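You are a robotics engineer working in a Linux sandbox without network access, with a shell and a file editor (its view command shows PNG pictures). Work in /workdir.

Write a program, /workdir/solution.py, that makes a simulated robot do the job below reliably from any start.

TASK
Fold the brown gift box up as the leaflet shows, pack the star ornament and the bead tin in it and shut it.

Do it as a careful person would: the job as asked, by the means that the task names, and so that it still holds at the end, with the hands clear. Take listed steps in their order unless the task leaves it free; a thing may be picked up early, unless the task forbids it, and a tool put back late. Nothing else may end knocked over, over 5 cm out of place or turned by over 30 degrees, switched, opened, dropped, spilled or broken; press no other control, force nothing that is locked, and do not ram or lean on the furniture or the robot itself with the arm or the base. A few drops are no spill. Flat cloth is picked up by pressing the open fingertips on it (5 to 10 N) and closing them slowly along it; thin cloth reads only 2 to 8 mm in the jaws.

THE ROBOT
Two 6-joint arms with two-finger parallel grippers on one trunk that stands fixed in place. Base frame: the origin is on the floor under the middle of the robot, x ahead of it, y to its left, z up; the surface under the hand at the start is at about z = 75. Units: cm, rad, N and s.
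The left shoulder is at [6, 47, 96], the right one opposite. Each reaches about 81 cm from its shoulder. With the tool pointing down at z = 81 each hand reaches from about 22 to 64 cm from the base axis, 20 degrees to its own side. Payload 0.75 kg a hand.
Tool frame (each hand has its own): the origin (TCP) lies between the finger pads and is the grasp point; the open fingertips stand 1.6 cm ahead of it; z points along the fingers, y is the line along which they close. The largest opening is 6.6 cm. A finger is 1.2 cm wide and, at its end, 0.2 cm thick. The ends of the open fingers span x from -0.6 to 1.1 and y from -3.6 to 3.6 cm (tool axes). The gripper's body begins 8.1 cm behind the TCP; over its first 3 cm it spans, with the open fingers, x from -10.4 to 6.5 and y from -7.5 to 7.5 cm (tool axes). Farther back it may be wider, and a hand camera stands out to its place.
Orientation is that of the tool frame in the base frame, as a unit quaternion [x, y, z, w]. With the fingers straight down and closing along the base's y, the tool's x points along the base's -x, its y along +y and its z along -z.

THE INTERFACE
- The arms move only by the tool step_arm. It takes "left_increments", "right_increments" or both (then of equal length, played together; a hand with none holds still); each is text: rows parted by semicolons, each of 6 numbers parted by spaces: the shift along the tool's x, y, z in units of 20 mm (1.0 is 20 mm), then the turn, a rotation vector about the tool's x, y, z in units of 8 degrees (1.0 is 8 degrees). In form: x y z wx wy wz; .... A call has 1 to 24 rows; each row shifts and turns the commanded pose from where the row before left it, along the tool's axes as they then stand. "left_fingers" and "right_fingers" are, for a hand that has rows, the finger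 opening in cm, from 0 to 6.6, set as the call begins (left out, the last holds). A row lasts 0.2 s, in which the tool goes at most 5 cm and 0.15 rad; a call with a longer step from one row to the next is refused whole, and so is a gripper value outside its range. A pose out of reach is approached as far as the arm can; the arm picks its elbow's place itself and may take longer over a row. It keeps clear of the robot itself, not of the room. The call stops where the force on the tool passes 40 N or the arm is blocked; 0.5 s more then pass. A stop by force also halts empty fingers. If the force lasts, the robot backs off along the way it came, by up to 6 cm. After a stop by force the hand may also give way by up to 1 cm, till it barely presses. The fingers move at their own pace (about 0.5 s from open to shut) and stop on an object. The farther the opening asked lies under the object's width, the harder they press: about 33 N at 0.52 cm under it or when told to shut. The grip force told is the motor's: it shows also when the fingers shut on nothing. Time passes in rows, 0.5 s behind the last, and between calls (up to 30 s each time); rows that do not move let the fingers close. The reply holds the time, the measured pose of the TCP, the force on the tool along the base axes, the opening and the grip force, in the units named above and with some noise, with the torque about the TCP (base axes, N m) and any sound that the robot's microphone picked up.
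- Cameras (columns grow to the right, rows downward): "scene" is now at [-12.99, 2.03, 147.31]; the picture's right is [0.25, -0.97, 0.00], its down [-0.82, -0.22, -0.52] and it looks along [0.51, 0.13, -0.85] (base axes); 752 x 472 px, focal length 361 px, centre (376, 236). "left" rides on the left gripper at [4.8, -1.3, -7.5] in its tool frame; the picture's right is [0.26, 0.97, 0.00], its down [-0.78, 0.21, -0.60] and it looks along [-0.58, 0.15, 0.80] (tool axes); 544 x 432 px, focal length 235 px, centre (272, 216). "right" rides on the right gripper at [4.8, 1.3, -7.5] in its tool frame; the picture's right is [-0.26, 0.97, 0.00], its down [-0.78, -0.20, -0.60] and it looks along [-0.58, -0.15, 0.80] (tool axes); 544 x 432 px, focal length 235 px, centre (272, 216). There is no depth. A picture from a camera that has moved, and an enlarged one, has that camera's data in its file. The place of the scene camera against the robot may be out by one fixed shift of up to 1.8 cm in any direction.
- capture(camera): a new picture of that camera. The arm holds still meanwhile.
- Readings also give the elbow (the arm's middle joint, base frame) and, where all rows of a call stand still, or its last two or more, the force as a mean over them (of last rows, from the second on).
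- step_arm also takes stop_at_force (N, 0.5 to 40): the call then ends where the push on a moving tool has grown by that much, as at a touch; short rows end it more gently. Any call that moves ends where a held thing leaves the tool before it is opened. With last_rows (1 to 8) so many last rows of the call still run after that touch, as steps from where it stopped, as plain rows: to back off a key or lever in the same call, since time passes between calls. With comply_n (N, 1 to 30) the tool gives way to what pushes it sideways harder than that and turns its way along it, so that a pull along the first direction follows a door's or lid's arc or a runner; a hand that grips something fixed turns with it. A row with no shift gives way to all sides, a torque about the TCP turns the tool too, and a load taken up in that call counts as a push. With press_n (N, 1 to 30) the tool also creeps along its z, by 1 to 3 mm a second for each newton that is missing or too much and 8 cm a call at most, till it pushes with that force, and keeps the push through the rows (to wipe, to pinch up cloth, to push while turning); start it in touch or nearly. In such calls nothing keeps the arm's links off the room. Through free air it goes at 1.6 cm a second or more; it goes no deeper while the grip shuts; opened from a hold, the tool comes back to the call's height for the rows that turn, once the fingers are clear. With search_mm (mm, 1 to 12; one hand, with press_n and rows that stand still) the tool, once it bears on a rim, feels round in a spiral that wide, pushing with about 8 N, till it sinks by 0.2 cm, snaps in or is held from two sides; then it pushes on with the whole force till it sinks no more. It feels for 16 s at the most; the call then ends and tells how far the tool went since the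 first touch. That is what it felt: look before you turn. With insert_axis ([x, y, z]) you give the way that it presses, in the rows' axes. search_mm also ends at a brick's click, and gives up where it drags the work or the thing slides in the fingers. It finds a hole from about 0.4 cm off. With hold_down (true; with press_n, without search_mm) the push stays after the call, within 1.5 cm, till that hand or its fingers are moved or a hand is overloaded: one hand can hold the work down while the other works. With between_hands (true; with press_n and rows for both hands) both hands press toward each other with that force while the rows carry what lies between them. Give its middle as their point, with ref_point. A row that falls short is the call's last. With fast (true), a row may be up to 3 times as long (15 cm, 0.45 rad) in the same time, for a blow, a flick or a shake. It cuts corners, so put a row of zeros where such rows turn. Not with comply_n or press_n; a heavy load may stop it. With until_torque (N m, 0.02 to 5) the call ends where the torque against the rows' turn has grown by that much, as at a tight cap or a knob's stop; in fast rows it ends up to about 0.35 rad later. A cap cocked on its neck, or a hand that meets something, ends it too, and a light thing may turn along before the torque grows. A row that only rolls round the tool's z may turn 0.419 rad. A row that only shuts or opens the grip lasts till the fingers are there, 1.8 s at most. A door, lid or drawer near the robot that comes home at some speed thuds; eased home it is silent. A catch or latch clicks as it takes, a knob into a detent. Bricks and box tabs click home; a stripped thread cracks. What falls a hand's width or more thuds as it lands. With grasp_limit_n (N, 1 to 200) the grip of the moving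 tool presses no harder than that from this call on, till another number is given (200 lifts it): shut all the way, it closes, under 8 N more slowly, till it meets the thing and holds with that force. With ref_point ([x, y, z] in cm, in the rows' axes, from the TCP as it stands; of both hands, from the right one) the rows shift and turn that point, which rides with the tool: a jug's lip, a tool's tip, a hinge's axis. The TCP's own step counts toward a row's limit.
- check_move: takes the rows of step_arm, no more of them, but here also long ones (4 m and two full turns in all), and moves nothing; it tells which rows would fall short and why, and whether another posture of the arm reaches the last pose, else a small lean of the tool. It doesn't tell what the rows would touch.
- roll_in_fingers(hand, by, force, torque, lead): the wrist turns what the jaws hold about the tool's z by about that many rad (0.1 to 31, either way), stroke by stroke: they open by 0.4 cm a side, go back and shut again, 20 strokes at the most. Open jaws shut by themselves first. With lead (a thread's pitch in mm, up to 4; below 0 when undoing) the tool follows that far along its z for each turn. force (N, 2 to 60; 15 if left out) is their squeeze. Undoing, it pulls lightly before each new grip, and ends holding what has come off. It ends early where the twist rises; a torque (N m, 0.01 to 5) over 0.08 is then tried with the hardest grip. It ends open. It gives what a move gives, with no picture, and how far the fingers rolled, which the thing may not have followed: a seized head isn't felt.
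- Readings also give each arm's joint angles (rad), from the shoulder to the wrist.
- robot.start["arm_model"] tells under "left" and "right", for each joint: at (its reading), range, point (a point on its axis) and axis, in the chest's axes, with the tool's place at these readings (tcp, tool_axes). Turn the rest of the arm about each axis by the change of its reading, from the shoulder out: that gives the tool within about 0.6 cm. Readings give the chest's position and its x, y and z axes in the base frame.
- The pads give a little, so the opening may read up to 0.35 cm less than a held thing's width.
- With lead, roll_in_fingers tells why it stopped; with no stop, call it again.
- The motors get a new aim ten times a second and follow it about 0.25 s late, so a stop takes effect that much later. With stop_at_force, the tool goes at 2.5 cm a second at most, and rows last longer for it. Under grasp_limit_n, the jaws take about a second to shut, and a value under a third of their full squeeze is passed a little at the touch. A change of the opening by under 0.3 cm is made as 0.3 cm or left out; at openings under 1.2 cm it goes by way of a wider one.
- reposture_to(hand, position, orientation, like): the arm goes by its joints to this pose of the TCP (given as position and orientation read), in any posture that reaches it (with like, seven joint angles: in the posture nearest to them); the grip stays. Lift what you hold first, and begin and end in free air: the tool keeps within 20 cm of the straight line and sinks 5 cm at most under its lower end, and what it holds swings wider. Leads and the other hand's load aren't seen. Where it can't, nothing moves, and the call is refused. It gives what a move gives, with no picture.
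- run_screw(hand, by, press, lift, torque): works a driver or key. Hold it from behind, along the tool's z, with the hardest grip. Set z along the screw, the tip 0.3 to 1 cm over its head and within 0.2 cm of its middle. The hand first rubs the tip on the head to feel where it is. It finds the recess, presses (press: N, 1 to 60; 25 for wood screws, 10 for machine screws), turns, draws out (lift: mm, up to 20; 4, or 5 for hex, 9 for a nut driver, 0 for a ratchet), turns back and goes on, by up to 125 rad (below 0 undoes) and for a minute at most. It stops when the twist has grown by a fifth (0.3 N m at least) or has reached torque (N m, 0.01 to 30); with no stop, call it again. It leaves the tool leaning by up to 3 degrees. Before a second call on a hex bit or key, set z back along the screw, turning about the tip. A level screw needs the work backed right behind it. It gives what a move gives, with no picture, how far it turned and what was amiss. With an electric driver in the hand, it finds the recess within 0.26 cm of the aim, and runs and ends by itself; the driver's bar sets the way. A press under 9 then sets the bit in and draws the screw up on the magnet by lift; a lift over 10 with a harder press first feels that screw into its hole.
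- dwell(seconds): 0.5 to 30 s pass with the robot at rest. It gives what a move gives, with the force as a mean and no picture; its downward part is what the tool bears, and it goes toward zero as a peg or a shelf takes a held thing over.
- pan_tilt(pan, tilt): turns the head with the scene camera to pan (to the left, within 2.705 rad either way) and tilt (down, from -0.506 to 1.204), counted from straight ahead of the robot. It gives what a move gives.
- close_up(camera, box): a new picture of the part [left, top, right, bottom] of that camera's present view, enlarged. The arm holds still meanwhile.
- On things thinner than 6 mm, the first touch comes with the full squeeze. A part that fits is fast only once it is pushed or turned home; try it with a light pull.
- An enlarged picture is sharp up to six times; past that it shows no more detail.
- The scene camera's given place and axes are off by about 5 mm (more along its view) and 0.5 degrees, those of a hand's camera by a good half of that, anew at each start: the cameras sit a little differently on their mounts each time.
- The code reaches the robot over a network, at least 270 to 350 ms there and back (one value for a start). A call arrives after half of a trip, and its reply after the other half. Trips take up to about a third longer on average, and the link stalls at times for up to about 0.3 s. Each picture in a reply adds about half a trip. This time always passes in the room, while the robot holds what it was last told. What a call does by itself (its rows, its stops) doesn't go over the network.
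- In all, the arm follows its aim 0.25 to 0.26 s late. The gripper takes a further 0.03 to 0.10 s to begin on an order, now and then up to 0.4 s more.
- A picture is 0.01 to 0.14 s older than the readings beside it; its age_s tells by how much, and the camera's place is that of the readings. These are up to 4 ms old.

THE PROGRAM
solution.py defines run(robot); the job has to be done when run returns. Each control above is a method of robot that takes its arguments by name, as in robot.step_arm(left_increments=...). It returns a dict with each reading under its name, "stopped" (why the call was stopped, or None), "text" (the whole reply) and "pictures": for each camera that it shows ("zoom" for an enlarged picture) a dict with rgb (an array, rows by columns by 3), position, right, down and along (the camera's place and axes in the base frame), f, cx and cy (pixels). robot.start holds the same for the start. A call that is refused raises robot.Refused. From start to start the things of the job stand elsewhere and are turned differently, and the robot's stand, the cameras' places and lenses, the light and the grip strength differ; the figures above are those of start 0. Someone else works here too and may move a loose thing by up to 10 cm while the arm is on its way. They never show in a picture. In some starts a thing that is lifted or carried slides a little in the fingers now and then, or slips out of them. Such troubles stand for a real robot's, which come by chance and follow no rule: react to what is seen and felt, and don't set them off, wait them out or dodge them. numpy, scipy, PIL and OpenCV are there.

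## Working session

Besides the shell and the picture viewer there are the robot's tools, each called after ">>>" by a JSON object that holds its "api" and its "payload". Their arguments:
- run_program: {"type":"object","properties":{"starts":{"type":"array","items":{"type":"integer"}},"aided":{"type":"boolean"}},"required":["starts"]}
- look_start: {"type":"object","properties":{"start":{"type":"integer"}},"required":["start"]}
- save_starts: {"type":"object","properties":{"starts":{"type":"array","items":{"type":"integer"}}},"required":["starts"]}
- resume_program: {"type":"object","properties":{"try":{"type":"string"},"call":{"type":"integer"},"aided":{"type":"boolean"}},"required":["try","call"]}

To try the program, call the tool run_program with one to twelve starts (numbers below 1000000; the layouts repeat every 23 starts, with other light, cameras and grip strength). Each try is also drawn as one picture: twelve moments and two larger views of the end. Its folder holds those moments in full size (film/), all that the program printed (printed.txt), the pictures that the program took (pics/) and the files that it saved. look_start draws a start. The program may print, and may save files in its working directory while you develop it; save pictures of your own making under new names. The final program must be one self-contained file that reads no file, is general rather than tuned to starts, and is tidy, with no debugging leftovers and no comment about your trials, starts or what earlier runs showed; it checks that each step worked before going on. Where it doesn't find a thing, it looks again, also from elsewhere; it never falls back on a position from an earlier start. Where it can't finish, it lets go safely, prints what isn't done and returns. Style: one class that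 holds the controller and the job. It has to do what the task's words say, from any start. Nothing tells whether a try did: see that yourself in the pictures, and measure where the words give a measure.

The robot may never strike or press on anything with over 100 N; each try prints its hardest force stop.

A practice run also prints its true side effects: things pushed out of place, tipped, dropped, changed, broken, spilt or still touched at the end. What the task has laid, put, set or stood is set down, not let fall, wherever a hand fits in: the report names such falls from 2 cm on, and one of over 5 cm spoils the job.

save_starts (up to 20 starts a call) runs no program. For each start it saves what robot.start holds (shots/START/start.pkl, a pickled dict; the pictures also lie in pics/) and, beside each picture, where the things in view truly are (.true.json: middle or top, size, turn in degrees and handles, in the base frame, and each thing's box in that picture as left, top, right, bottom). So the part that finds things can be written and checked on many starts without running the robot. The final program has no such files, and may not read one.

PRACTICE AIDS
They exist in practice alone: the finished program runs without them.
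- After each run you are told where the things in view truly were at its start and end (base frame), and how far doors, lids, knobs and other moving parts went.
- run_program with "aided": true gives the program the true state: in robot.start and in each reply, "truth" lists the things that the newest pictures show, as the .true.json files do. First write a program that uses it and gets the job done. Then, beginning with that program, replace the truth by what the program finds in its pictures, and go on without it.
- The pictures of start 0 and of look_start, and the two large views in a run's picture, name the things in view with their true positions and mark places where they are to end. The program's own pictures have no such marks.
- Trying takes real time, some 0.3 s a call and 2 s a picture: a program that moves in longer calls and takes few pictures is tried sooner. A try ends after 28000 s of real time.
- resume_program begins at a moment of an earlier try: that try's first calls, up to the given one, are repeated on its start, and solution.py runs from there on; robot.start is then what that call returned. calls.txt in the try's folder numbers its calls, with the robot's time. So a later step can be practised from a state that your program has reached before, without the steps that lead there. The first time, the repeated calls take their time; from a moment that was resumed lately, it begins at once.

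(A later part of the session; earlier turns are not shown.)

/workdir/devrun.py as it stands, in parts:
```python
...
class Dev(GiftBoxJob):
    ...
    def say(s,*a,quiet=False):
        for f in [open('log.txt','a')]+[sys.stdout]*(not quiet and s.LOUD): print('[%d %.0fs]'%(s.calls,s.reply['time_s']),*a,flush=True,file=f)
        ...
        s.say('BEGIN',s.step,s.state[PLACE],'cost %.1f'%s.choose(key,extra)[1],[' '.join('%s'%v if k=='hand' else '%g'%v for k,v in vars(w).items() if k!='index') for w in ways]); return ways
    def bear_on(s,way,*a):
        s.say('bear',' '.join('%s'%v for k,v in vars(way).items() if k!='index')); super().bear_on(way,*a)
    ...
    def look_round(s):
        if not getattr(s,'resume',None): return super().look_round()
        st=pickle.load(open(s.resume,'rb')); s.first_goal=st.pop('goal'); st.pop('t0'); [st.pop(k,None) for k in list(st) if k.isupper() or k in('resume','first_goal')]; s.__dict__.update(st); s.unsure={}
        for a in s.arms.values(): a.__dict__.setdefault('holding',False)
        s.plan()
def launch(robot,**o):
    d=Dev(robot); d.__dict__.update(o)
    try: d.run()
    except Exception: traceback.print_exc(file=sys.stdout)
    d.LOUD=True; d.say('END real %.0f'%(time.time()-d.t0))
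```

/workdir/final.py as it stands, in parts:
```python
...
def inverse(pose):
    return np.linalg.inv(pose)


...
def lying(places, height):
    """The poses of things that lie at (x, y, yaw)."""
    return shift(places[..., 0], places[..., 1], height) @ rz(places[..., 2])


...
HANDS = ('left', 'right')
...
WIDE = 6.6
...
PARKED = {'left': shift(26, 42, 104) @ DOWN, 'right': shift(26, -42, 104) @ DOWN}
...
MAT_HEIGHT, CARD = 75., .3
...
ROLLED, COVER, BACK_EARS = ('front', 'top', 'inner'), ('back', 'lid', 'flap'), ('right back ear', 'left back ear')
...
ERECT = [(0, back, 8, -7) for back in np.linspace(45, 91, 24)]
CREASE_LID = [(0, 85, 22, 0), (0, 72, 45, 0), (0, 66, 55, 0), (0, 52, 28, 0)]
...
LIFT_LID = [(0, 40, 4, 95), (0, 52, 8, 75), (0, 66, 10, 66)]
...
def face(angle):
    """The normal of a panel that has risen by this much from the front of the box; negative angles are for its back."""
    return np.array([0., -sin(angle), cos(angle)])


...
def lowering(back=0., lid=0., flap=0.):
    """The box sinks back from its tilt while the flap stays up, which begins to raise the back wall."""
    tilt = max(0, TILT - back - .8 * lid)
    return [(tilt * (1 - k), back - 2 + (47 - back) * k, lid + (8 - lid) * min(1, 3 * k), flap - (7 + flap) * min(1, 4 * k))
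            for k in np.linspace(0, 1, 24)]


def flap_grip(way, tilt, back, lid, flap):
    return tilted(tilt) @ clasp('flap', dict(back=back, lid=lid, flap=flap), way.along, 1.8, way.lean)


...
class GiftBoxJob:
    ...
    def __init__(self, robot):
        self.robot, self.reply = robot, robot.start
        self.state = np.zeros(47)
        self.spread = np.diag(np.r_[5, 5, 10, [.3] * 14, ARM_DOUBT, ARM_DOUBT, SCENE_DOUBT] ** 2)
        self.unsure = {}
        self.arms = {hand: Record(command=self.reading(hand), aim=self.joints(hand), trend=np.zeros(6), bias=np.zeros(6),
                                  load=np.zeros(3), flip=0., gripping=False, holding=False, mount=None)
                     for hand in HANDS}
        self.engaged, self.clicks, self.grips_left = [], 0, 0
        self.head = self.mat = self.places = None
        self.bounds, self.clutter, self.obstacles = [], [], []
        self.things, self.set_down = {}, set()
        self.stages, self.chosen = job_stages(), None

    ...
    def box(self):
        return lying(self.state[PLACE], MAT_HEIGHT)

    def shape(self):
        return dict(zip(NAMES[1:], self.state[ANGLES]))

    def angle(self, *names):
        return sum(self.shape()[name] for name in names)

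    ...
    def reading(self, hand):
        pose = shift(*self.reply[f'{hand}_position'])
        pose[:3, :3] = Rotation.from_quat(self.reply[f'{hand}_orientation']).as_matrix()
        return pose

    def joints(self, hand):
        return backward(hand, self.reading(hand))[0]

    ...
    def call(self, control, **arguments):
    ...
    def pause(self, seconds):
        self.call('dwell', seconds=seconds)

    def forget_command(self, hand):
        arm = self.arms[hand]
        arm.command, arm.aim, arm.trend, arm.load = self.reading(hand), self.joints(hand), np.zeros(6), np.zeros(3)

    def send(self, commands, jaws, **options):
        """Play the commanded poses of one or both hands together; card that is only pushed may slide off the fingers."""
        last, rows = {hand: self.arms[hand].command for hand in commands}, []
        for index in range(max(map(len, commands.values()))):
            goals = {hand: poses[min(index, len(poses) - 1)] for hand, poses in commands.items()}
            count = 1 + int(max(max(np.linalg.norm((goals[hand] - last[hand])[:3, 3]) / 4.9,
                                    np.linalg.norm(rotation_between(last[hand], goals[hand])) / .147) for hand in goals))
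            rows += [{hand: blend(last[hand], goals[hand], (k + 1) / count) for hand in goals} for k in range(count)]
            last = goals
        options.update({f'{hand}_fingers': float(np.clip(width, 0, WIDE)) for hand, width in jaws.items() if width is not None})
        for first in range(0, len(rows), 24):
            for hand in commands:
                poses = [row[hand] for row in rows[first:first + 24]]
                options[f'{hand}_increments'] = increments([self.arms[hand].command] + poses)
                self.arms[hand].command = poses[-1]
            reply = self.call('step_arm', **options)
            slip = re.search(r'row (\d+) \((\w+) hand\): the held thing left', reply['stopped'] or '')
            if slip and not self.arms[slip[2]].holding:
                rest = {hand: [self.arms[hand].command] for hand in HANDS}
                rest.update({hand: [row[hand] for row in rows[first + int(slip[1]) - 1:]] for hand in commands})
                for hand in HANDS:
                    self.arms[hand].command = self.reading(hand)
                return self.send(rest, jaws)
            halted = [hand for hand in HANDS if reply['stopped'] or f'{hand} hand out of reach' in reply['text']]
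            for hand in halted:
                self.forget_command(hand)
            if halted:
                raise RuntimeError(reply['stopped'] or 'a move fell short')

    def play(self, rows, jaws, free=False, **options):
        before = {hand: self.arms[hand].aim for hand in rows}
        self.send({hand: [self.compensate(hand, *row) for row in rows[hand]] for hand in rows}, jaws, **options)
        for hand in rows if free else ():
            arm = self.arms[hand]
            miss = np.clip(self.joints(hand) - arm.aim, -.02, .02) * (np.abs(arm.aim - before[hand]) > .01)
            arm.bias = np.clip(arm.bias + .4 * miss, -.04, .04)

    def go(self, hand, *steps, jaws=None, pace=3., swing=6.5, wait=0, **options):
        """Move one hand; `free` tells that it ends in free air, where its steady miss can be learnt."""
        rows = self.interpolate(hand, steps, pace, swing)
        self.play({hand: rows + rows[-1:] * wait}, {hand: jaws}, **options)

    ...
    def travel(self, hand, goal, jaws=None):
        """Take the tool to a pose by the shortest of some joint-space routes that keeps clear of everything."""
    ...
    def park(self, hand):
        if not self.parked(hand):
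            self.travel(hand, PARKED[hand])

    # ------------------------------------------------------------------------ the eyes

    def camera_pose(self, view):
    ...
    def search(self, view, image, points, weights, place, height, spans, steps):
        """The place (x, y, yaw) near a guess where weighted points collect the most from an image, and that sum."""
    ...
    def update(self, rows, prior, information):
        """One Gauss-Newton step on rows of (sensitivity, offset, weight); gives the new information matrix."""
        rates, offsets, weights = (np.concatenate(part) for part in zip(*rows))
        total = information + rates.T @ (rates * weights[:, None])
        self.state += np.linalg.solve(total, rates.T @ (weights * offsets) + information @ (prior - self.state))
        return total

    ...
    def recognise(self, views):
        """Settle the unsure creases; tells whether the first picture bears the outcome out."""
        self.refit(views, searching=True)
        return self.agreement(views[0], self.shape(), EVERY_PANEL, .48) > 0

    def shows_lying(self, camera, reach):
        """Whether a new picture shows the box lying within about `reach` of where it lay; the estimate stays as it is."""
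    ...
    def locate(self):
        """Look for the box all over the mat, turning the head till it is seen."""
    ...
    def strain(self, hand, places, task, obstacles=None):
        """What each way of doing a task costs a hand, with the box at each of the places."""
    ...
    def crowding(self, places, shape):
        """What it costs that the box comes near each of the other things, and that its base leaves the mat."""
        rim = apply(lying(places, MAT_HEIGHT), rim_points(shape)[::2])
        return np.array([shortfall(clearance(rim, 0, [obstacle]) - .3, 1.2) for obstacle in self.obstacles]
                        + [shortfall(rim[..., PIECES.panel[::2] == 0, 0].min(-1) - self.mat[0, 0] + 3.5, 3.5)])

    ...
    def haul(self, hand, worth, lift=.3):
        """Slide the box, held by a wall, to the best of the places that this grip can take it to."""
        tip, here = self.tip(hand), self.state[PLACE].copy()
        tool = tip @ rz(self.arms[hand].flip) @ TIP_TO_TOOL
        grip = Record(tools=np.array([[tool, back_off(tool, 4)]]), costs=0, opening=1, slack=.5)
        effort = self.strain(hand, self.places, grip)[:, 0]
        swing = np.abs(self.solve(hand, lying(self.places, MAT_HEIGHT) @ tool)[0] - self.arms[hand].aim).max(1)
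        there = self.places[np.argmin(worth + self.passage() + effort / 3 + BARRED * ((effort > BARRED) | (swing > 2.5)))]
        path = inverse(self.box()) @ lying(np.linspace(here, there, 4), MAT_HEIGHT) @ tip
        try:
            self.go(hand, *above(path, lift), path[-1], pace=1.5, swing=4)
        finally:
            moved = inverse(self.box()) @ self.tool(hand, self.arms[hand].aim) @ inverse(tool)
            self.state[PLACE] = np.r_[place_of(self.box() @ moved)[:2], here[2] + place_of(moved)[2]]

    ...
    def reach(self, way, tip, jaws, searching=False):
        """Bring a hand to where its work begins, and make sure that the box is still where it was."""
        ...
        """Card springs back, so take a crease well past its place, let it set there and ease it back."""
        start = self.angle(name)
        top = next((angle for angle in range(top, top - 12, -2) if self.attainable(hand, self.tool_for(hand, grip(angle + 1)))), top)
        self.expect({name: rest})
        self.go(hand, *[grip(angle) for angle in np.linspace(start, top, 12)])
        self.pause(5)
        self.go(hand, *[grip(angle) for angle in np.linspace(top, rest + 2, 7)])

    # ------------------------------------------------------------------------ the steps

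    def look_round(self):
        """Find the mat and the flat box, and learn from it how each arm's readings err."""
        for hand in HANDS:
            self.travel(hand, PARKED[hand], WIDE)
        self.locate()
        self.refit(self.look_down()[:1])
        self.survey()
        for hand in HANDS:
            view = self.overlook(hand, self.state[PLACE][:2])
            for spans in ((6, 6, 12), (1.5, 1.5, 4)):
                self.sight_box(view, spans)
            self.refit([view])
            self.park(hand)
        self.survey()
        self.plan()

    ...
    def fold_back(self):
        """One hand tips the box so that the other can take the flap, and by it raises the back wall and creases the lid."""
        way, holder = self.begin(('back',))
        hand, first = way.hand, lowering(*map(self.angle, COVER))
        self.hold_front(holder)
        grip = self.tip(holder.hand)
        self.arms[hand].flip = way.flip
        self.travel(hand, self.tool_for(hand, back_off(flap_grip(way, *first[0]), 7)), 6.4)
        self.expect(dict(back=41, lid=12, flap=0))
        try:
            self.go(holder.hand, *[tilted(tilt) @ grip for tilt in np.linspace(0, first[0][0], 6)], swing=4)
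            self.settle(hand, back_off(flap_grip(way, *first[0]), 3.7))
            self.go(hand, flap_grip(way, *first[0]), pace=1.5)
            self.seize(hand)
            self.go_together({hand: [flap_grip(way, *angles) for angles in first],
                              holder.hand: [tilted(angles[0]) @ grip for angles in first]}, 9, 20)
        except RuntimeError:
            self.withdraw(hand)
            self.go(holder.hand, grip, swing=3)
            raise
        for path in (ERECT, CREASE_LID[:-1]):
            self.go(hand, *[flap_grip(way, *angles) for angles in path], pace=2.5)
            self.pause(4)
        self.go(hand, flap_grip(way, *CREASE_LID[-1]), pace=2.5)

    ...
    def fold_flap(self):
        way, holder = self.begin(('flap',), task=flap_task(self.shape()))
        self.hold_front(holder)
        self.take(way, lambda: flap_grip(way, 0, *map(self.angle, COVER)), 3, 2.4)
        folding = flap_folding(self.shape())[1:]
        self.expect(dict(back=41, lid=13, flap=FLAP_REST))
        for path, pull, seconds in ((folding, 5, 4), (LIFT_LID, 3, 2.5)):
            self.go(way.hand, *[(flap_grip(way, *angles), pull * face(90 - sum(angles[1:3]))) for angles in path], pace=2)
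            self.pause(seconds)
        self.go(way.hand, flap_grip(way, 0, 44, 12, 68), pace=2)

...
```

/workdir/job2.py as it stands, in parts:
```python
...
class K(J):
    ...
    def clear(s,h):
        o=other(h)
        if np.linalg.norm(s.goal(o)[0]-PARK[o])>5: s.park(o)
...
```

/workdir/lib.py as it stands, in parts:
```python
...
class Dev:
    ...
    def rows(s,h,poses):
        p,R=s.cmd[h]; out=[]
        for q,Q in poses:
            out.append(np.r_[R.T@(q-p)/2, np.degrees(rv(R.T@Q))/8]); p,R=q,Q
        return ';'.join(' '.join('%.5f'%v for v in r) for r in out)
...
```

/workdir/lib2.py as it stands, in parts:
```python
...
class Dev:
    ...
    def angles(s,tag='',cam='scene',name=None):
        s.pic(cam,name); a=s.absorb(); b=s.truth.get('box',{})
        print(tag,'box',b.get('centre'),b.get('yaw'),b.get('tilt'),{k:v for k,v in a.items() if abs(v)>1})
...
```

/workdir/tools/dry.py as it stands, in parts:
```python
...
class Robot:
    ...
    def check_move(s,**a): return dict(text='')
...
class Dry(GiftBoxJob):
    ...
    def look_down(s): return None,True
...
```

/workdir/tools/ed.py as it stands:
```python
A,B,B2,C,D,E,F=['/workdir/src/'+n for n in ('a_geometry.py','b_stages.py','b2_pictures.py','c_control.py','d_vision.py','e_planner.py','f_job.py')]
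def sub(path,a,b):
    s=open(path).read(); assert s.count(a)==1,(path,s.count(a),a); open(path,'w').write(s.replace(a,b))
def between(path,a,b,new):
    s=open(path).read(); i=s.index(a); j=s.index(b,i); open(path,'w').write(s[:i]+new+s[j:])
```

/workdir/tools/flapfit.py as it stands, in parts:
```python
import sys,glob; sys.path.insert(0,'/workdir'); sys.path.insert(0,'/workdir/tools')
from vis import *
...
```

```bash
cd /workdir; mkdir -p old/src_098; cp src/*.py old/src_098/; cp final.py old/final_098.py
python - <<'EOF'
import sys; sys.path.insert(0,'/workdir/tools')
from ed import *
sub(C,"""gripping=False, holding=False, mount=None)""","""gripping=False, holding=False, adrift=True, mount=None)""")
between(C,"    def forget_command(self, hand):","    def send(","""    def anchor(self, hand):
        \"\"\"Rows are relative, and a halt leaves the robot's command only roughly known; a move to a pose fixes it again.\"\"\"
        arm = self.arms[hand]
        self.call('reposture_to', hand=hand, position=arm.command[:3, 3].tolist(), like=self.reply[f'{hand}_joint angles'],
                  orientation=Rotation.from_matrix(arm.command[:3, :3]).as_quat().tolist())
        arm.adrift = False

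""")
between(C,"            slip = re.search(","    def play(","""            stop, short = reply['stopped'], re.search(r'out of reach[^(]*?(\\d+) \\(', reply['text'])
            halted = HANDS if stop else list(commands) * bool(short)
            rest = {hand: [self.arms[hand].command] for hand in halted}
            for hand in halted:
                self.arms[hand].command = self.reading(hand) if stop else rows[first + int(short[1]) - 1][hand]
                self.arms[hand].adrift = True
            slip = re.search(r'row (\\d+) \\((\\w+) hand\\): the held thing left', stop or '')
            if slip and not self.arms[slip[2]].holding:
                rest.update({hand: [row[hand] for row in rows[first + int(slip[1]) - 1:]] for hand in commands})
                return self.send(rest, jaws)
            for hand in halted:
                vars(self.arms[hand]).update(aim=self.joints(hand), trend=np.zeros(6), load=np.zeros(3))
            if halted:
                raise RuntimeError(stop or 'a move fell short')

""")
sub(C,"""            self.travel(hand, PARKED[hand])
""","""            self.travel(hand, PARKED[hand])
        if self.arms[hand].adrift:
            self.anchor(hand)
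""")
sub(F,"""            self.travel(hand, PARKED[hand], WIDE)
        self.locate()""","""            self.park(hand)
        self.locate()""")
sub(F,"""        hand, first = way.hand, lowering(*map(self.angle, COVER))
""","""        hand, first, pull = way.hand, lowering(*map(self.angle, COVER)), 2 + min(self.angle('lid'), 42) / 6
""")
sub(F,"""        \"\"\"One hand tips the box so that the other can take the flap, and by it raises the back wall and creases the lid.\"\"\"""",
"""        \"\"\"One hand tips the box so that the other can take the flap, and by it raises the back wall and creases the lid.

        The wall only follows while the lid is taut, which takes more of a pull once the lid's crease has given way.
        \"\"\"""")
sub(F,"""        for path in (ERECT, CREASE_LID[:-1]):
            self.go(hand, *[flap_grip(way, *angles) for angles in path], pace=2.5)
            self.pause(4)
""","""        for path, force in ((ERECT, pull), (CREASE_LID[:-1], 0)):
            self.draw_lid(way, path, force, 4)
""")
sub(F,"""        for path, pull, seconds in ((folding, 5, 4), (LIFT_LID, 3, 2.5)):
            self.go(way.hand, *[(flap_grip(way, *angles), pull * face(90 - sum(angles[1:3]))) for angles in path], pace=2)
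            self.pause(seconds)
""","""        self.draw_lid(way, folding, 5, 4)
        self.draw_lid(way, LIFT_LID, 3, 2.5)
""")
sub(F,"""        for path, force in ((ERECT, pull), (CREASE_LID[:-1], 0)):
            self.draw_lid(way, path, force, 4)
""","""        self.draw_lid(way, ERECT, pull, 4)
        self.draw_lid(way, CREASE_LID[:-1], 0, 4)
""")
sub(F,"""    # ------------------------------------------------------------------------ the steps

""","""    def draw_lid(self, way, path, pull, seconds):
        \"\"\"Lead the flap along a path with a pull away from the lid's hinge, and let the creases set at its end.\"\"\"
        self.go(way.hand, *[(flap_grip(way, *angles), pull * face(90 - sum(angles[1:3]))) for angles in path], pace=2.2)
        self.pause(seconds)

    # ------------------------------------------------------------------------ the steps

""")
sub(E,"""        path = inverse(self.box()) @ lying(np.linspace(here, there, 4), MAT_HEIGHT) @ tip
""","""
        def hindrance(route):
            return (self.crowding(route, self.shape()).sum(0).mean() + self.strain(hand, route, grip).max()
                    + np.abs(np.diff(route[:, 1])).sum() / 4)

        routes = [np.linspace(here, there, 6) + np.outer((0, 1, 1, 1, .7, 0), (0, bow, 0)) for bow in (0, 1.5, 3)]
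        path = inverse(self.box()) @ lying(min(routes, key=hindrance), MAT_HEIGHT) @ tip
""")
sub(E,"""to the best of the places that this grip can take it to.\"\"\"""","""to the best of the places that this grip can take it to, giving things a berth.\"\"\"""")
EOF
python tools/build.py; grep -n "forget_command" -r src tools/*.py devrun.py exp.py | cut -c1-120; sed -n '/def send/,/def play/p' final.py; cat tools/dry.py | head -60
```

```text
exp.py:9:        s.forget_command(h); s.arms[h].command=s.compensate(h,s.arms[h].aim,np.zeros(3))
    def send(self, commands, jaws, **options):
        """Play the commanded poses of one or both hands together; card that is only pushed may slide off the fingers."""
        last, rows = {hand: self.arms[hand].command for hand in commands}, []
        for index in range(max(map(len, commands.values()))):
            goals = {hand: poses[min(index, len(poses) - 1)] for hand, poses in commands.items()}
            count = 1 + int(max(max(np.linalg.norm((goals[hand] - last[hand])[:3, 3]) / 4.9,
                                    np.linalg.norm(rotation_between(last[hand], goals[hand])) / .147) for hand in goals))
            rows += [{hand: blend(last[hand], goals[hand], (k + 1) / count) for hand in goals} for k in range(count)]
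            last = goals
        options.update({f'{hand}_fingers': float(np.clip(width, 0, WIDE)) for hand, width in jaws.items() if width is not None})
        for first in range(0, len(rows), 24):
            for hand in commands:
                poses = [row[hand] for row in rows[first:first + 24]]
                options[f'{hand}_increments'] = increments([self.arms[hand].command] + poses)
                self.arms[hand].command = poses[-1]
            reply = self.call('step_arm', **options)
            stop, short = reply['stopped'], re.search(r'out of reach[^(]*?(\d+) \(', reply['text'])
            halted = HANDS if stop else list(commands) * bool(short)
            rest = {hand: [self.arms[hand].command] for hand in halted}
            for hand in halted:
                self.arms[hand].command = self.reading(hand) if stop else rows[first + int(short[1]) - 1][hand]
                self.arms[hand].adrift = True
            slip = re.search(r'row (\d+) \((\w+) hand\): the held thing left', stop or '')
            if slip and not self.arms[slip[2]].holding:
                rest.update({hand: [row[hand] for row in rows[first + int(slip[1]) - 1:]] for hand in commands})
                return self.send(rest, jaws)
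            for hand in halted:
                vars(self.arms[hand]).update(aim=self.joints(hand), trend=np.zeros(6), load=np.zeros(3))
            if halted:
                raise RuntimeError(stop or 'a move fell short')

    def play(self, rows, jaws, free=False, **options):
"""kinematic dry run of final.py with perfect vision: python tools/dry.py starts..."""
import sys,pickle,json,time,os; sys.path.insert(0,'/workdir')
os.environ['OMP_NUM_THREADS']=os.environ['OPENBLAS_NUM_THREADS']='1'
import numpy as np
from final import *
np.set_printoptions(precision=1,suppress=True,linewidth=200)
def truth(s):
    T={}
    for c in ('scene','left','right'):
        t=json.load(open(f'/workdir/shots/{s}/pics/000_{c}.true.json'))
        for k in (t if isinstance(t,list) else t['things']): T[k['name']]=k
    return T
class Robot:
    class Refused(Exception): pass
    def __init__(s,n):
        s.start=pickle.load(open(f'/workdir/shots/{n}/start.pkl','rb')); s.T=truth(n)
        s.now={k:v for k,v in s.start.items() if k!='pictures'}; s.now['text']='time_s'; s.now['stopped']=None; s.t=0; s.calls=0; s.pics=0
    def step_arm(s,**a):
        for h in HANDS:
            if h+'_increments' in a:
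                p=np.array(s.now[h+'_position']); R=Rotation.from_quat(s.now[h+'_orientation']); rows=a[h+'_increments'].split(';'); assert len(rows)<=24
                for r in rows:
                    v=np.array(r.split(),float); assert np.linalg.norm(v[:3])<2.5 and np.linalg.norm(v[3:])*8<8.59
                    p=p+R.apply(2*v[:3]); R=R*Rotation.from_rotvec(np.radians(8*v[3:]))
                s.now[h+'_position']=p.tolist(); s.now[h+'_orientation']=R.as_quat().tolist()
                if h+'_fingers' in a: assert 0<=a[h+'_fingers']<=6.6; s.now[h+'_opening']=max(.2,a[h+'_fingers'])
        s.t+=len(rows)*.2+.85; s.calls+=1; return dict(s.now)
    def capture(s,camera): s.t+=.5; s.pics+=1; return dict(s.now,pictures={camera:s.start['pictures'][camera]})
    def dwell(s,seconds): s.t+=seconds; s.calls+=1; return dict(s.now)
    def check_move(s,**a): return dict(text='')
    def pan_tilt(s,**a): return dict(s.now)
V=os.environ.get('V')
class Dry(GiftBoxJob):
    def compensate(s,hand,joints,force):
        super().compensate(hand,joints,force); return forward(hand,joints)[-1]
    def snap(s,*a): s.robot.pics+=1
    extra=0
    def opening(s,h): return super().opening(h)+s.extra
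    def pinch(s,*a):
        s.extra=.8
        try: super().pinch(*a)
        finally: s.extra=0
    clicks=property(lambda s:1,lambda s,v:None)
    def look_down(s): return None,True
    def refit(s,*a,**k): s.unsure.clear()
    def seize(s,hand,*a,**k): super().seize(hand,-1,9)
    def survey(s):
        if s.mat is None or not s.clutter:
            keep=s.state.copy(); s.state[PLACE]=0; super().survey(); s.state=keep
            T=s.robot.T; b=dict(centre=(np.array(T['bead tin']['centre'])+T['star ornament']['centre'])/2,yaw=T['bead tin']['yaw']); s.clutter=[block((-4.5,-9.5,-1),(4.5,9.5,2.4),shift(*b['centre'][:2],75)@rz(b['yaw']))]
            s.obstacles=s.bounds+[(f,l-.5,h+.5) for f,l,h in s.clutter]
        return True
    def sight_box(s,*a):
        b=s.robot.T['brown gift box']; s.state[PLACE]=*b['centre'][:2],b['yaw']%360-180; return 1
    def find_thing(s,name,view,guess,spans):
        if spans[0]==4: return Record(place=np.array(guess),height=75.3)
        t=s.robot.T[name]; return Record(place=np.array([*t['centre'][:2],t['yaw']+90]),height=75.6)
    def plan(s):
        t=time.time(); super().plan(); print(' plan %.0fs'%(time.time()-t),len(s.places),'mat',s.mat.ravel(),'box',s.state[PLACE]); s.worst=[]
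    def begin(s,key,extra=0.,**k):
```

```bash
cd /workdir; python - <<'EOF'
import sys; sys.path.insert(0,'/workdir/tools')
from ed import *
sub('/workdir/tools/dry.py',"    def check_move(s,**a)","    def reposture_to(s,**a): return dict(s.now)\n    def check_move(s,**a)")
sub('/workdir/exp.py',"s.forget_command(h); s.arms[h].command=","vars(s.arms[h]).update(aim=s.joints(h),trend=np.zeros(6),load=np.zeros(3),adrift=False); s.arms[h].command=")
sub('/workdir/devrun.py',"a.__dict__.setdefault('holding',False)","a.__dict__.setdefault('holding',False); a.__dict__.setdefault('adrift',False)")
sub('/workdir/devrun.py',"    def bear_on(s,way,*a):","""    def anchor(s,h):
        p=s.reading(h); super().anchor(h); s.say('anchor',h,'moved',(s.reading(h)-p)[:3,3],'bias',s.arms[h].bias*1000)
    def bear_on(s,way,*a):""")
EOF
timeout 500 python tools/dry.py 5 2>&1 | tail -n 8 | cut -c1-200
cat > solution.py <<'EOF'
import sys; sys.path.insert(0,'/workdir')
from devrun import launch
def run(robot): launch(robot,REPAIR=False)
EOF
```

```text
start 5
 plan 60s 2192 mat [ 28.  -31.5  75.   33.5] box [45.4 -0.1 -8. ]
Stopped: 'NoneType' object has no attribute 'camera'.
Not done: fold the right side up; fold the left side up; fold the right back ear in; fold the left back ear in; loosen the inner wall; fold the right front ear in; fold the left front ear in; fold the
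 robot time 57 calls 17 pics 5 real 60 hauls 0 worst [(1.6, ('pinch', 'right side'))]
```

```bash
cd /workdir; python - <<'EOF'
import sys; sys.path.insert(0,'/workdir/tools')
from ed import *
sub('/workdir/tools/dry.py',"    def look_down(s): return None,True\n","    def look_down(s): return None,True\n    def recognise(s,v): s.unsure.clear(); return True\n")
EOF
timeout 550 python tools/dry.py 5 2>&1 | tail -n 8 | cut -c1-200
```

```text
start 5
 plan 56s 2192 mat [ 28.  -31.5  75.   33.5] box [45.4 -0.1 -8. ]
Stopped: 'NoneType' object has no attribute 'camera'.
Not done: fold the right side up; fold the left side up; fold the right back ear in; fold the left back ear in; loosen the inner wall; fold the right front ear in; fold the left front ear in; fold the
 robot time 57 calls 17 pics 5 real 57 hauls 0 worst [(1.6, ('pinch', 'right side'))]
```

```bash
cd /workdir; python - <<'EOF'
import sys; sys.path.insert(0,'/workdir/tools')
from ed import *
sub('/workdir/tools/dry.py',"    def look_down(s): return None,True\n","    def look_down(s): return None,True\n    def shows_lying(s,*a): return True\n")
EOF
timeout 550 python tools/dry.py 5 2>&1 | tail -n 8 | cut -c1-200
```

```text
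start 5
 plan 54s 2192 mat [ 28.  -31.5  75.   33.5] box [45.4 -0.1 -8. ]
The box is folded, packed and shut.
 robot time 1047 calls 390 pics 87 real 71 hauls 7 worst [(2.4, ('back',)), (1.9, ('roll',)), (1.8, ('pinch', 'right side')), (1.8, ('flap',)), (1.6, ('pinch', 'right side'))]
```

>>> {"api": "run_program", "payload": {"starts": [248,249,258,260,261,262], "aided": true}}

```text
start 248: the program ran to its end; ended at 1465 s after 651 calls; force stops 0; side effects: none; picture: runs/106_start248/film.png
truly, at the start (base frame, cm): brown gift box middle [44.8, -3.0, 75.1], turned 159.0 degrees; star ornament middle [44.9, 24.0, 76.4], turned -77.0 degrees; brown gift box inside top [44.8, -3.2, 75.3], turned 159.0 degrees; bead tin middle [54.2, 24.5, 76.4], turned -87.0 degrees; folded yellow t-shirt middle [40.0, 41.5, 78.1], turned -89.0 degrees; folded red t-shirt middle [41.0, 41.9, 76.0], turned -91.0 degrees; brown gift box right back ear middle [31.5, -9.3, 75.1], turned to 0.0 degrees (shut 90.0, open 0.0); ornament board middle [49.7, 24.3, 75.3], turned -87.0 degrees; brown gift box back wall middle [41.0, -13.0, 75.1], turned to -0.0 degrees (shut 90.0, open 0.0); brown gift box right side middle [35.3, 0.6, 75.1], turned to -0.0 degrees (shut 90.0, open 0.0); brown gift box right lid wing middle [28.6, -19.6, 75.1], turned to 0.0 degrees (shut 90.0, open 0.0); brown gift box lid middle [37.3, -22.6, 75.1], turned to 0.0 degrees (shut 90.0, open 0.0); blue t-shirt middle [65.6, 45.0, 77.8], its own corners (two of the hem, then the upper outer ends) [[63.8, 38.7, 75.2], [72.5, 41.6, 75.2], [75.2, 44.6, 75.1], [57.4, 40.6, 75.1]], the middle of its top edge [67.7, 55.0, 75.2], 20% lying open; brown gift box left back ear middle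 [50.5, -16.7, 75.1], turned to 0.0 degrees (shut 90.0, open 0.0); brown gift box right front ear middle [39.2, 10.7, 75.1], turned to -0.0 degrees (shut 90.0, open 0.0); brown gift box left lid wing middle [45.7, -26.2, 75.1], turned to 0.0 degrees (shut 90.0, open 0.0)
truly, at the end (base frame, cm): brown gift box middle [37.6, 3.0, 75.1], turned -171.0 degrees; brown gift box inside top [37.6, 2.8, 75.3], turned -171.0 degrees; paint dabber middle [39.0, -39.5, 78.9], turned 90.0 degrees; folded yellow t-shirt middle [40.0, 41.5, 78.1], turned -89.0 degrees; folded red t-shirt middle [41.0, 41.9, 76.0], turned -91.0 degrees; orange beaker middle [49.0, -41.0, 77.3], turned 90.0 degrees; brown gift box wall top middle [36.4, 10.8, 80.2], turned to 92.9 degrees (shut 90.0, open 0.0); ornament board middle [49.3, 24.2, 75.3], turned -88.0 degrees; brown gift box front wall middle [36.3, 11.1, 77.7], turned to 89.5 degrees (shut 90.0, open 0.0); brown gift box inner wall middle [36.4, 10.4, 77.7], turned to 86.3 degrees (shut 90.0, open 0.0); brown gift box lid flap middle [36.5, 9.9, 77.5], turned to 84.9 degrees (shut 90.0, open 0.0)
truly, parts that move: brown gift box right back ear turns from 90 (shut) to 0 (open) degrees: 0 at the start, -6.7 to 147.1 on the way, 89.5 at the end; brown gift box back wall turns from 90 (shut) to 0 (open) degrees: -0 at the start, -1.7 to 90.5 on the way, 87.7 at the end; brown gift box right side turns from 90 (shut) to 0 (open) degrees: -0 at the start, -0 to 139.2 on the way, 89.7 at the end; brown gift box right lid wing turns from 90 (shut) to 0 (open) degrees: 0 at the start, 0 to 153.2 on the way, 89.8 at the end; brown gift box lid turns from 90 (shut) to 0 (open) degrees: 0 at the start, -0.7 to 94.8 on the way, 94.8 at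 the end; brown gift box left back ear turns from 90 (shut) to 0 (open) degrees: 0 at the start, -9.5 to 147.2 on the way, 89.5 at the end; brown gift box right front ear turns from 90 (shut) to 0 (open) degrees: -0 at the start, -6.5 to 147.8 on the way, 89.6 at the end; brown gift box left lid wing turns from 90 (shut) to 0 (open) degrees: 0 at the start, 0 to 151.1 on the way, 88.1 at the end
The box is folded, packed and shut.
[651 1464s] END real 1272

start 249: the program ran to its end; ended at 1497 s after 681 calls; force stops 0; side effects: none; picture: runs/106_start249/film.png
truly, at the start (base frame, cm): brown gift box middle [45.6, 3.5, 75.1], turned -168.0 degrees; star ornament middle [39.9, 29.6, 76.4], turned -85.0 degrees; brown gift box inside top [45.6, 3.3, 75.3], turned -168.0 degrees; bead tin middle [49.1, 28.9, 76.4], turned -95.0 degrees; ornament board middle [44.6, 29.2, 75.3], turned -95.0 degrees; folded yellow t-shirt middle [40.0, 46.5, 78.1], turned -89.0 degrees; brown gift box inner wall middle [42.0, 19.6, 75.1], turned to 0.0 degrees (shut 90.0, open 0.0); brown gift box right side middle [35.6, 1.3, 75.1], turned to -0.0 degrees (shut 90.0, open 0.0); brown gift box wall top middle [42.7, 16.8, 75.1], turned to -0.0 degrees (shut 90.0, open 0.0); brown gift box right back ear middle [37.9, -9.1, 75.1], turned to 0.0 degrees (shut 90.0, open 0.0); folded red t-shirt middle [41.0, 47.0, 76.0], turned -91.0 degrees; brown gift box front wall middle [43.3, 14.0, 75.1], turned to -0.0 degrees (shut 90.0, open 0.0); brown gift box left front ear middle [53.2, 16.2, 75.1], turned to -0.0 degrees (shut 90.0, open 0.0); brown gift box right front ear middle [33.3, 11.8, 75.1], turned to -0.0 degrees (shut 90.0, open 0.0); brown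 gift box back wall middle [47.9, -7.0, 75.1], turned to -0.0 degrees (shut 90.0, open 0.0); brown gift box right lid wing middle [41.2, -19.2, 75.1], turned to 0.0 degrees (shut 90.0, open 0.0)
truly, at the end (base frame, cm): brown gift box middle [40.9, 7.2, 75.1], turned 174.0 degrees; brown gift box inside top [40.9, 7.0, 75.3], turned 174.0 degrees; folded yellow t-shirt middle [40.0, 46.5, 78.1], turned -89.0 degrees; paint dabber middle [39.0, -34.5, 78.9], turned 90.0 degrees; folded red t-shirt middle [41.0, 47.0, 76.0], turned -91.0 degrees; orange beaker middle [49.0, -36.0, 77.3], turned 90.0 degrees; ornament board middle [44.6, 29.2, 75.3], turned -95.0 degrees; brown gift box wall top middle [41.8, 15.0, 80.2], turned to 92.4 degrees (shut 90.0, open 0.0); brown gift box front wall middle [41.8, 15.3, 77.7], turned to 89.5 degrees (shut 90.0, open 0.0); brown gift box inner wall middle [41.7, 14.6, 77.7], turned to 86.8 degrees (shut 90.0, open 0.0); brown gift box lid flap middle [41.7, 14.2, 77.5], turned to 84.9 degrees (shut 90.0, open 0.0); brown gift box right side middle [33.3, 8.0, 77.7], turned to 90.0 degrees (shut 90.0, open 0.0); brown gift box right lid wing middle [33.7, 7.5, 77.9], turned to 88.0 degrees (shut 90.0, open 0.0)
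truly, parts that move: brown gift box inner wall turns from 90 (shut) to 0 (open) degrees: 0 at the start, 0 to 138.1 on the way, 86.8 at the end; brown gift box right side turns from 90 (shut) to 0 (open) degrees: -0 at the start, -0 to 135.9 on the way, 90 at the end; brown gift box wall top turns from 90 (shut) to 0 (open) degrees: -0 at the start, -0 to 95 on the way, 92.4 at the end; brown gift box right back ear turns from 90 (shut) to 0 (open) degrees: 0 at the start, -1.9 to 148.2 on the way, 89.5 at the end; brown gift box front wall turns from 90 (shut) to 0 (open) degrees: -0 at the start, -2.6 to 90.7 on the way, 89.5 at the end; brown gift box left front ear turns from 90 (shut) to 0 (open) degrees: -0 at the start, -3.1 to 147.7 on the way, 89.6 at the end; brown gift box right front ear turns from 90 (shut) to 0 (open) degrees: -0 at the start, -1.9 to 147.9 on the way, 89.6 at the end; brown gift box back wall turns from 90 (shut) to 0 (open) degrees: -0 at the start, -1.7 to 90.5 on the way, 87.7 at the end
Trying to fold the front up and roll it in: a move fell short.
Trying to pack the bead tin: stopped in row 6 (left hand): the held thing left the tool; the commanded pose is now the measured one.
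The box is folded, packed and shut.
[681 1496s] END real 1302

start 258: the program ran to its end; ended at 1482 s after 689 calls; force stops 0; side effects: none; picture: runs/106_start258/film.png
truly, at the start (base frame, cm): brown gift box middle [45.4, -0.1, 75.1], turned 172.0 degrees; star ornament middle [35.3, 29.1, 76.4], turned -75.0 degrees; brown gift box inside top [45.4, -0.2, 75.3], turned 172.0 degrees; bead tin middle [44.5, 30.0, 76.4], turned -85.0 degrees; folded yellow t-shirt middle [40.0, 46.5, 78.1], turned -89.0 degrees; brown gift box right back ear middle [33.7, -9.1, 75.1], turned to 0.0 degrees (shut 90.0, open 0.0); brown gift box right side middle [35.3, 1.4, 75.1], turned to -0.0 degrees (shut 90.0, open 0.0); ornament board middle [40.0, 29.6, 75.3], turned -85.0 degrees; folded red t-shirt middle [41.0, 47.0, 76.0], turned -91.0 degrees; brown gift box right lid wing middle [33.2, -19.7, 75.1], turned to 0.0 degrees (shut 90.0, open 0.0); brown gift box back wall middle [43.8, -10.7, 75.1], turned to -0.0 degrees (shut 90.0, open 0.0); brown gift box right front ear middle [36.9, 12.1, 75.1], turned to -0.0 degrees (shut 90.0, open 0.0); brown gift box lid middle [42.3, -20.8, 75.1], turned to 0.0 degrees (shut 90.0, open 0.0); brown gift box front wall middle [47.0, 10.6, 75.1], turned to -0.0 degrees (shut 90.0, open 0.0); brown gift box inner wall middle [47.8, 16.2, 75.1], turned to 0.0 degrees (shut 90.0, open 0.0); brown gift box wall top middle [47.4, 13.4, 75.1], turned to -0.0 degrees (shut 90.0, open 0.0)
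truly, at the end (base frame, cm): brown gift box middle [39.7, 7.1, 75.1], turned -173.0 degrees; brown gift box inside top [39.8, 6.9, 75.3], turned -173.0 degrees; folded yellow t-shirt middle [40.0, 46.5, 78.1], turned -89.0 degrees; paint dabber middle [39.0, -34.5, 78.9], turned 90.0 degrees; folded red t-shirt middle [41.0, 47.0, 76.0], turned -91.0 degrees; ornament board middle [40.0, 29.6, 75.3], turned -85.0 degrees; orange beaker middle [49.0, -36.0, 77.3], turned 90.0 degrees; brown gift box wall top middle [38.8, 14.9, 80.2], turned to 91.5 degrees (shut 90.0, open 0.0); brown gift box front wall middle [38.8, 15.2, 77.7], turned to 89.4 degrees (shut 90.0, open 0.0); brown gift box inner wall middle [38.8, 14.5, 77.7], turned to 87.7 degrees (shut 90.0, open 0.0); brown gift box lid flap middle [38.9, 14.1, 77.9], turned to 86.4 degrees (shut 90.0, open 0.0)
truly, parts that move: brown gift box right back ear turns from 90 (shut) to 0 (open) degrees: 0 at the start, -2.9 to 145.5 on the way, 89.5 at the end; brown gift box right side turns from 90 (shut) to 0 (open) degrees: -0 at the start, -0 to 136.6 on the way, 90.1 at the end; brown gift box right lid wing turns from 90 (shut) to 0 (open) degrees: 0 at the start, 0 to 152.1 on the way, 89 at the end; brown gift box back wall turns from 90 (shut) to 0 (open) degrees: -0 at the start, -2.3 to 90.5 on the way, 87.6 at the end; brown gift box right front ear turns from 90 (shut) to 0 (open) degrees: -0 at the start, -2.8 to 147.9 on the way, 89.6 at the end; brown gift box lid turns from 90 (shut) to 0 (open) degrees: 0 at the start, -0.8 to 93.3 on the way, 93.3 at the end; brown gift box front wall turns from 90 (shut) to 0 (open) degrees: -0 at the start, -2.2 to 90.7 on the way, 89.4 at the end; brown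 gift box inner wall turns from 90 (shut) to 0 (open) degrees: 0 at the start, 0 to 139.2 on the way, 87.7 at the end
Trying to pack the star ornament: stopped in row 1 (left hand): the held thing left the tool; the commanded pose is now the measured one.
The box is folded, packed and shut.
[689 1481s] END real 1295

start 260: the program ran to its end; ended at 1680 s after 762 calls; force stops 0; side effects: none; picture: runs/106_start260/film.png
truly, at the start (base frame, cm): brown gift box middle [46.9, 4.2, 75.1], turned 146.0 degrees; star ornament middle [32.1, 28.1, 76.4], turned -81.0 degrees; brown gift box inside top [46.8, 4.1, 75.3], turned 146.0 degrees; bead tin middle [41.4, 28.0, 76.4], turned -91.0 degrees; brown gift box back wall middle [40.9, -4.7, 75.1], turned to -0.0 degrees (shut 90.0, open 0.0); brown gift box right back ear middle [32.4, 1.1, 75.1], turned to 0.0 degrees (shut 90.0, open 0.0); brown gift box right lid wing middle [27.4, -8.2, 75.1], turned to 0.0 degrees (shut 90.0, open 0.0); brown gift box lid middle [35.1, -13.1, 75.1], turned to 0.0 degrees (shut 90.0, open 0.0); folded yellow t-shirt middle [40.0, 46.5, 78.1], turned -89.0 degrees; ornament board middle [36.9, 28.1, 75.3], turned -91.0 degrees; brown gift box right side middle [38.4, 10.0, 75.1], turned to -0.0 degrees (shut 90.0, open 0.0); brown gift box left back ear middle [49.3, -10.3, 75.1], turned to 0.0 degrees (shut 90.0, open 0.0); brown gift box left lid wing middle [42.5, -18.5, 75.1], turned to 0.0 degrees (shut 90.0, open 0.0); brown gift box lid flap middle [29.7, -21.2, 75.1], turned to 0.0 degrees (shut 90.0, open 0.0); folded red t-shirt middle [41.0, 47.0, 76.0], turned -91.0 degrees; brown gift box left side middle [55.3, -1.5, 75.1], turned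 to -0.0 degrees (shut 90.0, open 0.0)
truly, at the end (base frame, cm): brown gift box middle [41.2, 8.4, 75.1], turned -173.0 degrees; brown gift box inside top [41.3, 8.3, 75.3], turned -173.0 degrees; folded yellow t-shirt middle [40.0, 46.5, 78.1], turned -89.0 degrees; paint dabber middle [39.0, -34.5, 78.9], turned 90.0 degrees; folded red t-shirt middle [41.0, 47.0, 76.0], turned -91.0 degrees; ornament board middle [36.8, 28.1, 75.3], turned -91.0 degrees; orange beaker middle [49.0, -36.0, 77.3], turned 90.0 degrees; brown gift box wall top middle [40.2, 16.2, 80.3], turned to 90.0 degrees (shut 90.0, open 0.0); brown gift box front wall middle [40.2, 16.6, 77.7], turned to 89.4 degrees (shut 90.0, open 0.0); brown gift box inner wall middle [40.3, 15.8, 77.7], turned to 89.2 degrees (shut 90.0, open 0.0); brown gift box lid flap middle [40.3, 15.4, 77.9], turned to 86.4 degrees (shut 90.0, open 0.0); brown gift box right side middle [33.6, 7.5, 77.7], turned to 90.0 degrees (shut 90.0, open 0.0); brown gift box right lid wing middle [34.1, 7.1, 78.1], turned to 90.1 degrees (shut 90.0, open 0.0); brown gift box lid middle [41.3, 7.7, 80.1], turned to 93.4 degrees (shut 90.0, open 0.0)
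truly, parts that move: brown gift box back wall turns from 90 (shut) to 0 (open) degrees: -0 at the start, -0.9 to 90.5 on the way, 87.6 at the end; brown gift box right back ear turns from 90 (shut) to 0 (open) degrees: 0 at the start, -4.4 to 146.2 on the way, 89.5 at the end; brown gift box right lid wing turns from 90 (shut) to 0 (open) degrees: 0 at the start, 0 to 154.6 on the way, 90.1 at the end; brown gift box lid turns from 90 (shut) to 0 (open) degrees: 0 at the start, -0.8 to 93.4 on the way, 93.4 at the end; brown gift box right side turns from 90 (shut) to 0 (open) degrees: -0 at the start, -0 to 137.7 on the way, 90 at the end; brown gift box left back ear turns from 90 (shut) to 0 (open) degrees: 0 at the start, -2 to 147.1 on the way, 89.4 at the end; brown gift box left lid wing turns from 90 (shut) to 0 (open) degrees: 0 at the start, 0 to 153.7 on the way, 89.5 at the end; brown gift box lid flap turns from 90 (shut) to 0 (open) degrees: 0 at the start, -31.2 to 116.5 on the way, 86.4 at the end
The box is folded, packed and shut.
[762 1679s] END real 1362

start 261: the program ran to its end; ended at 1376 s after 635 calls; force stops 0; side effects: none; picture: runs/106_start261/film.png
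truly, at the start (base frame, cm): brown gift box middle [48.7, -3.2, 75.1], turned 179.0 degrees; star ornament middle [36.1, 23.2, 76.4], turned -79.0 degrees; brown gift box inside top [48.7, -3.3, 75.3], turned 179.0 degrees; bead tin middle [45.3, 23.5, 76.4], turned -89.0 degrees; ornament board middle [40.9, 23.3, 75.3], turned -89.0 degrees; brown gift box right front ear middle [38.7, 7.8, 75.1], turned to -0.0 degrees (shut 90.0, open 0.0); brown gift box inner wall middle [49.0, 13.3, 75.1], turned to 0.0 degrees (shut 90.0, open 0.0); folded yellow t-shirt middle [40.0, 41.5, 78.1], turned -89.0 degrees; brown gift box wall top middle [49.0, 10.4, 75.1], turned to -0.0 degrees (shut 90.0, open 0.0); brown gift box front wall middle [48.9, 7.6, 75.1], turned to -0.0 degrees (shut 90.0, open 0.0); folded red t-shirt middle [41.0, 41.9, 76.0], turned -91.0 degrees; brown gift box right side middle [38.5, -3.0, 75.1], turned to -0.0 degrees (shut 90.0, open 0.0); brown gift box right back ear middle [38.2, -13.6, 75.1], turned to 0.0 degrees (shut 90.0, open 0.0); brown gift box left front ear middle [59.1, 7.4, 75.1], turned to -0.0 degrees (shut 90.0, open 0.0); brown gift box right lid wing middle [39.0, -24.2, 75.1], turned to 0.0 degrees (shut 90.0, open 0.0); brown gift box back wall middle [48.4, -13.9, 75.1], turned to -0.0 degrees (shut 90.0, open 0.0)
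truly, at the end (base frame, cm): brown gift box middle [36.0, 2.9, 75.1], turned -180.0 degrees; brown gift box inside top [36.0, 2.7, 75.3], turned -180.0 degrees; paint dabber middle [39.0, -39.5, 78.9], turned 90.0 degrees; folded yellow t-shirt middle [40.0, 41.5, 78.1], turned -89.0 degrees; folded red t-shirt middle [41.0, 41.9, 76.0], turned -91.0 degrees; orange beaker middle [49.0, -41.0, 77.3], turned 90.0 degrees; ornament board middle [40.8, 23.4, 75.3], turned -89.0 degrees; brown gift box wall top middle [36.0, 10.8, 80.2], turned to 91.9 degrees (shut 90.0, open 0.0); brown gift box front wall middle [36.0, 11.1, 77.7], turned to 89.4 degrees (shut 90.0, open 0.0); brown gift box inner wall middle [36.0, 10.4, 77.7], turned to 87.3 degrees (shut 90.0, open 0.0); brown gift box lid flap middle [36.0, 9.9, 77.9], turned to 86.4 degrees (shut 90.0, open 0.0)
truly, parts that move: brown gift box right front ear turns from 90 (shut) to 0 (open) degrees: -0 at the start, -0.8 to 147.3 on the way, 89.6 at the end; brown gift box inner wall turns from 90 (shut) to 0 (open) degrees: 0 at the start, 0 to 136.9 on the way, 87.3 at the end; brown gift box wall top turns from 90 (shut) to 0 (open) degrees: -0 at the start, -0 to 94.4 on the way, 91.9 at the end; brown gift box front wall turns from 90 (shut) to 0 (open) degrees: -0 at the start, -3.5 to 90.7 on the way, 89.4 at the end; brown gift box right side turns from 90 (shut) to 0 (open) degrees: -0 at the start, -0 to 131.6 on the way, 90.1 at the end; brown gift box right back ear turns from 90 (shut) to 0 (open) degrees: 0 at the start, 0 to 147.3 on the way, 89.5 at the end; brown gift box left front ear turns from 90 (shut) to 0 (open) degrees: -0 at the start, -0.1 to 147.5 on the way, 89.6 at the end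; brown gift box right lid wing turns from 90 (shut) to 0 (open) degrees: 0 at the start, 0 to 151.3 on the way, 88.1 at the end
The box is folded, packed and shut.
[635 1375s] END real 1243

start 262: the program ran to its end; ended at 1778 s after 800 calls; force stops 0; side effects: none; picture: runs/106_start262/film.png
truly, at the start (base frame, cm): brown gift box middle [42.7, -0.6, 75.1], turned 159.0 degrees; star ornament middle [37.4, 25.1, 76.4], turned -83.0 degrees; brown gift box inside top [42.7, -0.7, 75.3], turned 159.0 degrees; bead tin middle [46.7, 24.7, 76.4], turned -93.0 degrees; brown gift box right back ear middle [29.4, -6.8, 75.1], turned to 0.0 degrees (shut 90.0, open 0.0); brown gift box back wall middle [38.8, -10.6, 75.1], turned to -0.0 degrees (shut 90.0, open 0.0); brown gift box right side middle [33.2, 3.2, 75.1], turned to -0.0 degrees (shut 90.0, open 0.0); ornament board middle [42.2, 24.9, 75.3], turned -93.0 degrees; folded yellow t-shirt middle [40.0, 41.5, 78.1], turned -89.0 degrees; brown gift box right lid wing middle [26.5, -17.0, 75.1], turned to 0.0 degrees (shut 90.0, open 0.0); brown gift box lid middle [35.1, -20.1, 75.1], turned to 0.0 degrees (shut 90.0, open 0.0); brown gift box left back ear middle [48.3, -14.2, 75.1], turned to 0.0 degrees (shut 90.0, open 0.0); folded red t-shirt middle [41.0, 41.9, 76.0], turned -91.0 degrees; brown gift box left side middle [52.3, -4.3, 75.1], turned to -0.0 degrees (shut 90.0, open 0.0); brown gift box right front ear middle [37.2, 13.2, 75.1], turned to -0.0 degrees (shut 90.0, open 0.0); brown gift box front wall middle [46.7, 9.4, 75.1], turned to -0.0 degrees (shut 90.0, open 0.0)
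truly, at the end (base frame, cm): brown gift box middle [35.0, 2.8, 75.1], turned -172.0 degrees; brown gift box inside top [35.0, 2.7, 75.3], turned -172.0 degrees; folded yellow t-shirt middle [40.0, 41.5, 78.1], turned -89.0 degrees; paint dabber middle [39.0, -39.5, 78.9], turned 90.0 degrees; folded red t-shirt middle [41.0, 41.9, 76.0], turned -91.0 degrees; orange beaker middle [49.0, -41.0, 77.3], turned 90.0 degrees; ornament board middle [42.1, 24.9, 75.3], turned -93.0 degrees; brown gift box wall top middle [34.0, 10.6, 80.3], turned to 90.2 degrees (shut 90.0, open 0.0); brown gift box front wall middle [33.9, 10.9, 77.7], turned to 89.4 degrees (shut 90.0, open 0.0); brown gift box inner wall middle [34.0, 10.2, 77.7], turned to 89.0 degrees (shut 90.0, open 0.0); brown gift box lid flap middle [34.1, 9.8, 78.1], turned to 87.0 degrees (shut 90.0, open 0.0)
truly, parts that move: brown gift box right back ear turns from 90 (shut) to 0 (open) degrees: 0 at the start, -3.2 to 147.8 on the way, 89.5 at the end; brown gift box back wall turns from 90 (shut) to 0 (open) degrees: -0 at the start, -1.9 to 90.5 on the way, 87.5 at the end; brown gift box right side turns from 90 (shut) to 0 (open) degrees: -0 at the start, -0 to 136.9 on the way, 90.7 at the end; brown gift box right lid wing turns from 90 (shut) to 0 (open) degrees: 0 at the start, 0 to 154.1 on the way, 90.2 at the end; brown gift box lid turns from 90 (shut) to 0 (open) degrees: 0 at the start, -0.7 to 92.7 on the way, 92.7 at the end; brown gift box left back ear turns from 90 (shut) to 0 (open) degrees: 0 at the start, -3.1 to 147.2 on the way, 89.4 at the end; brown gift box left side turns from 90 (shut) to 0 (open) degrees: -0 at the start, -0 to 136.8 on the way, 89.3 at the end; brown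 gift box right front ear turns from 90 (shut) to 0 (open) degrees: -0 at the start, -3.1 to 147.8 on the way, 89.6 at the end
The box is folded, packed and shut.
[800 1778s] END real 1487
```

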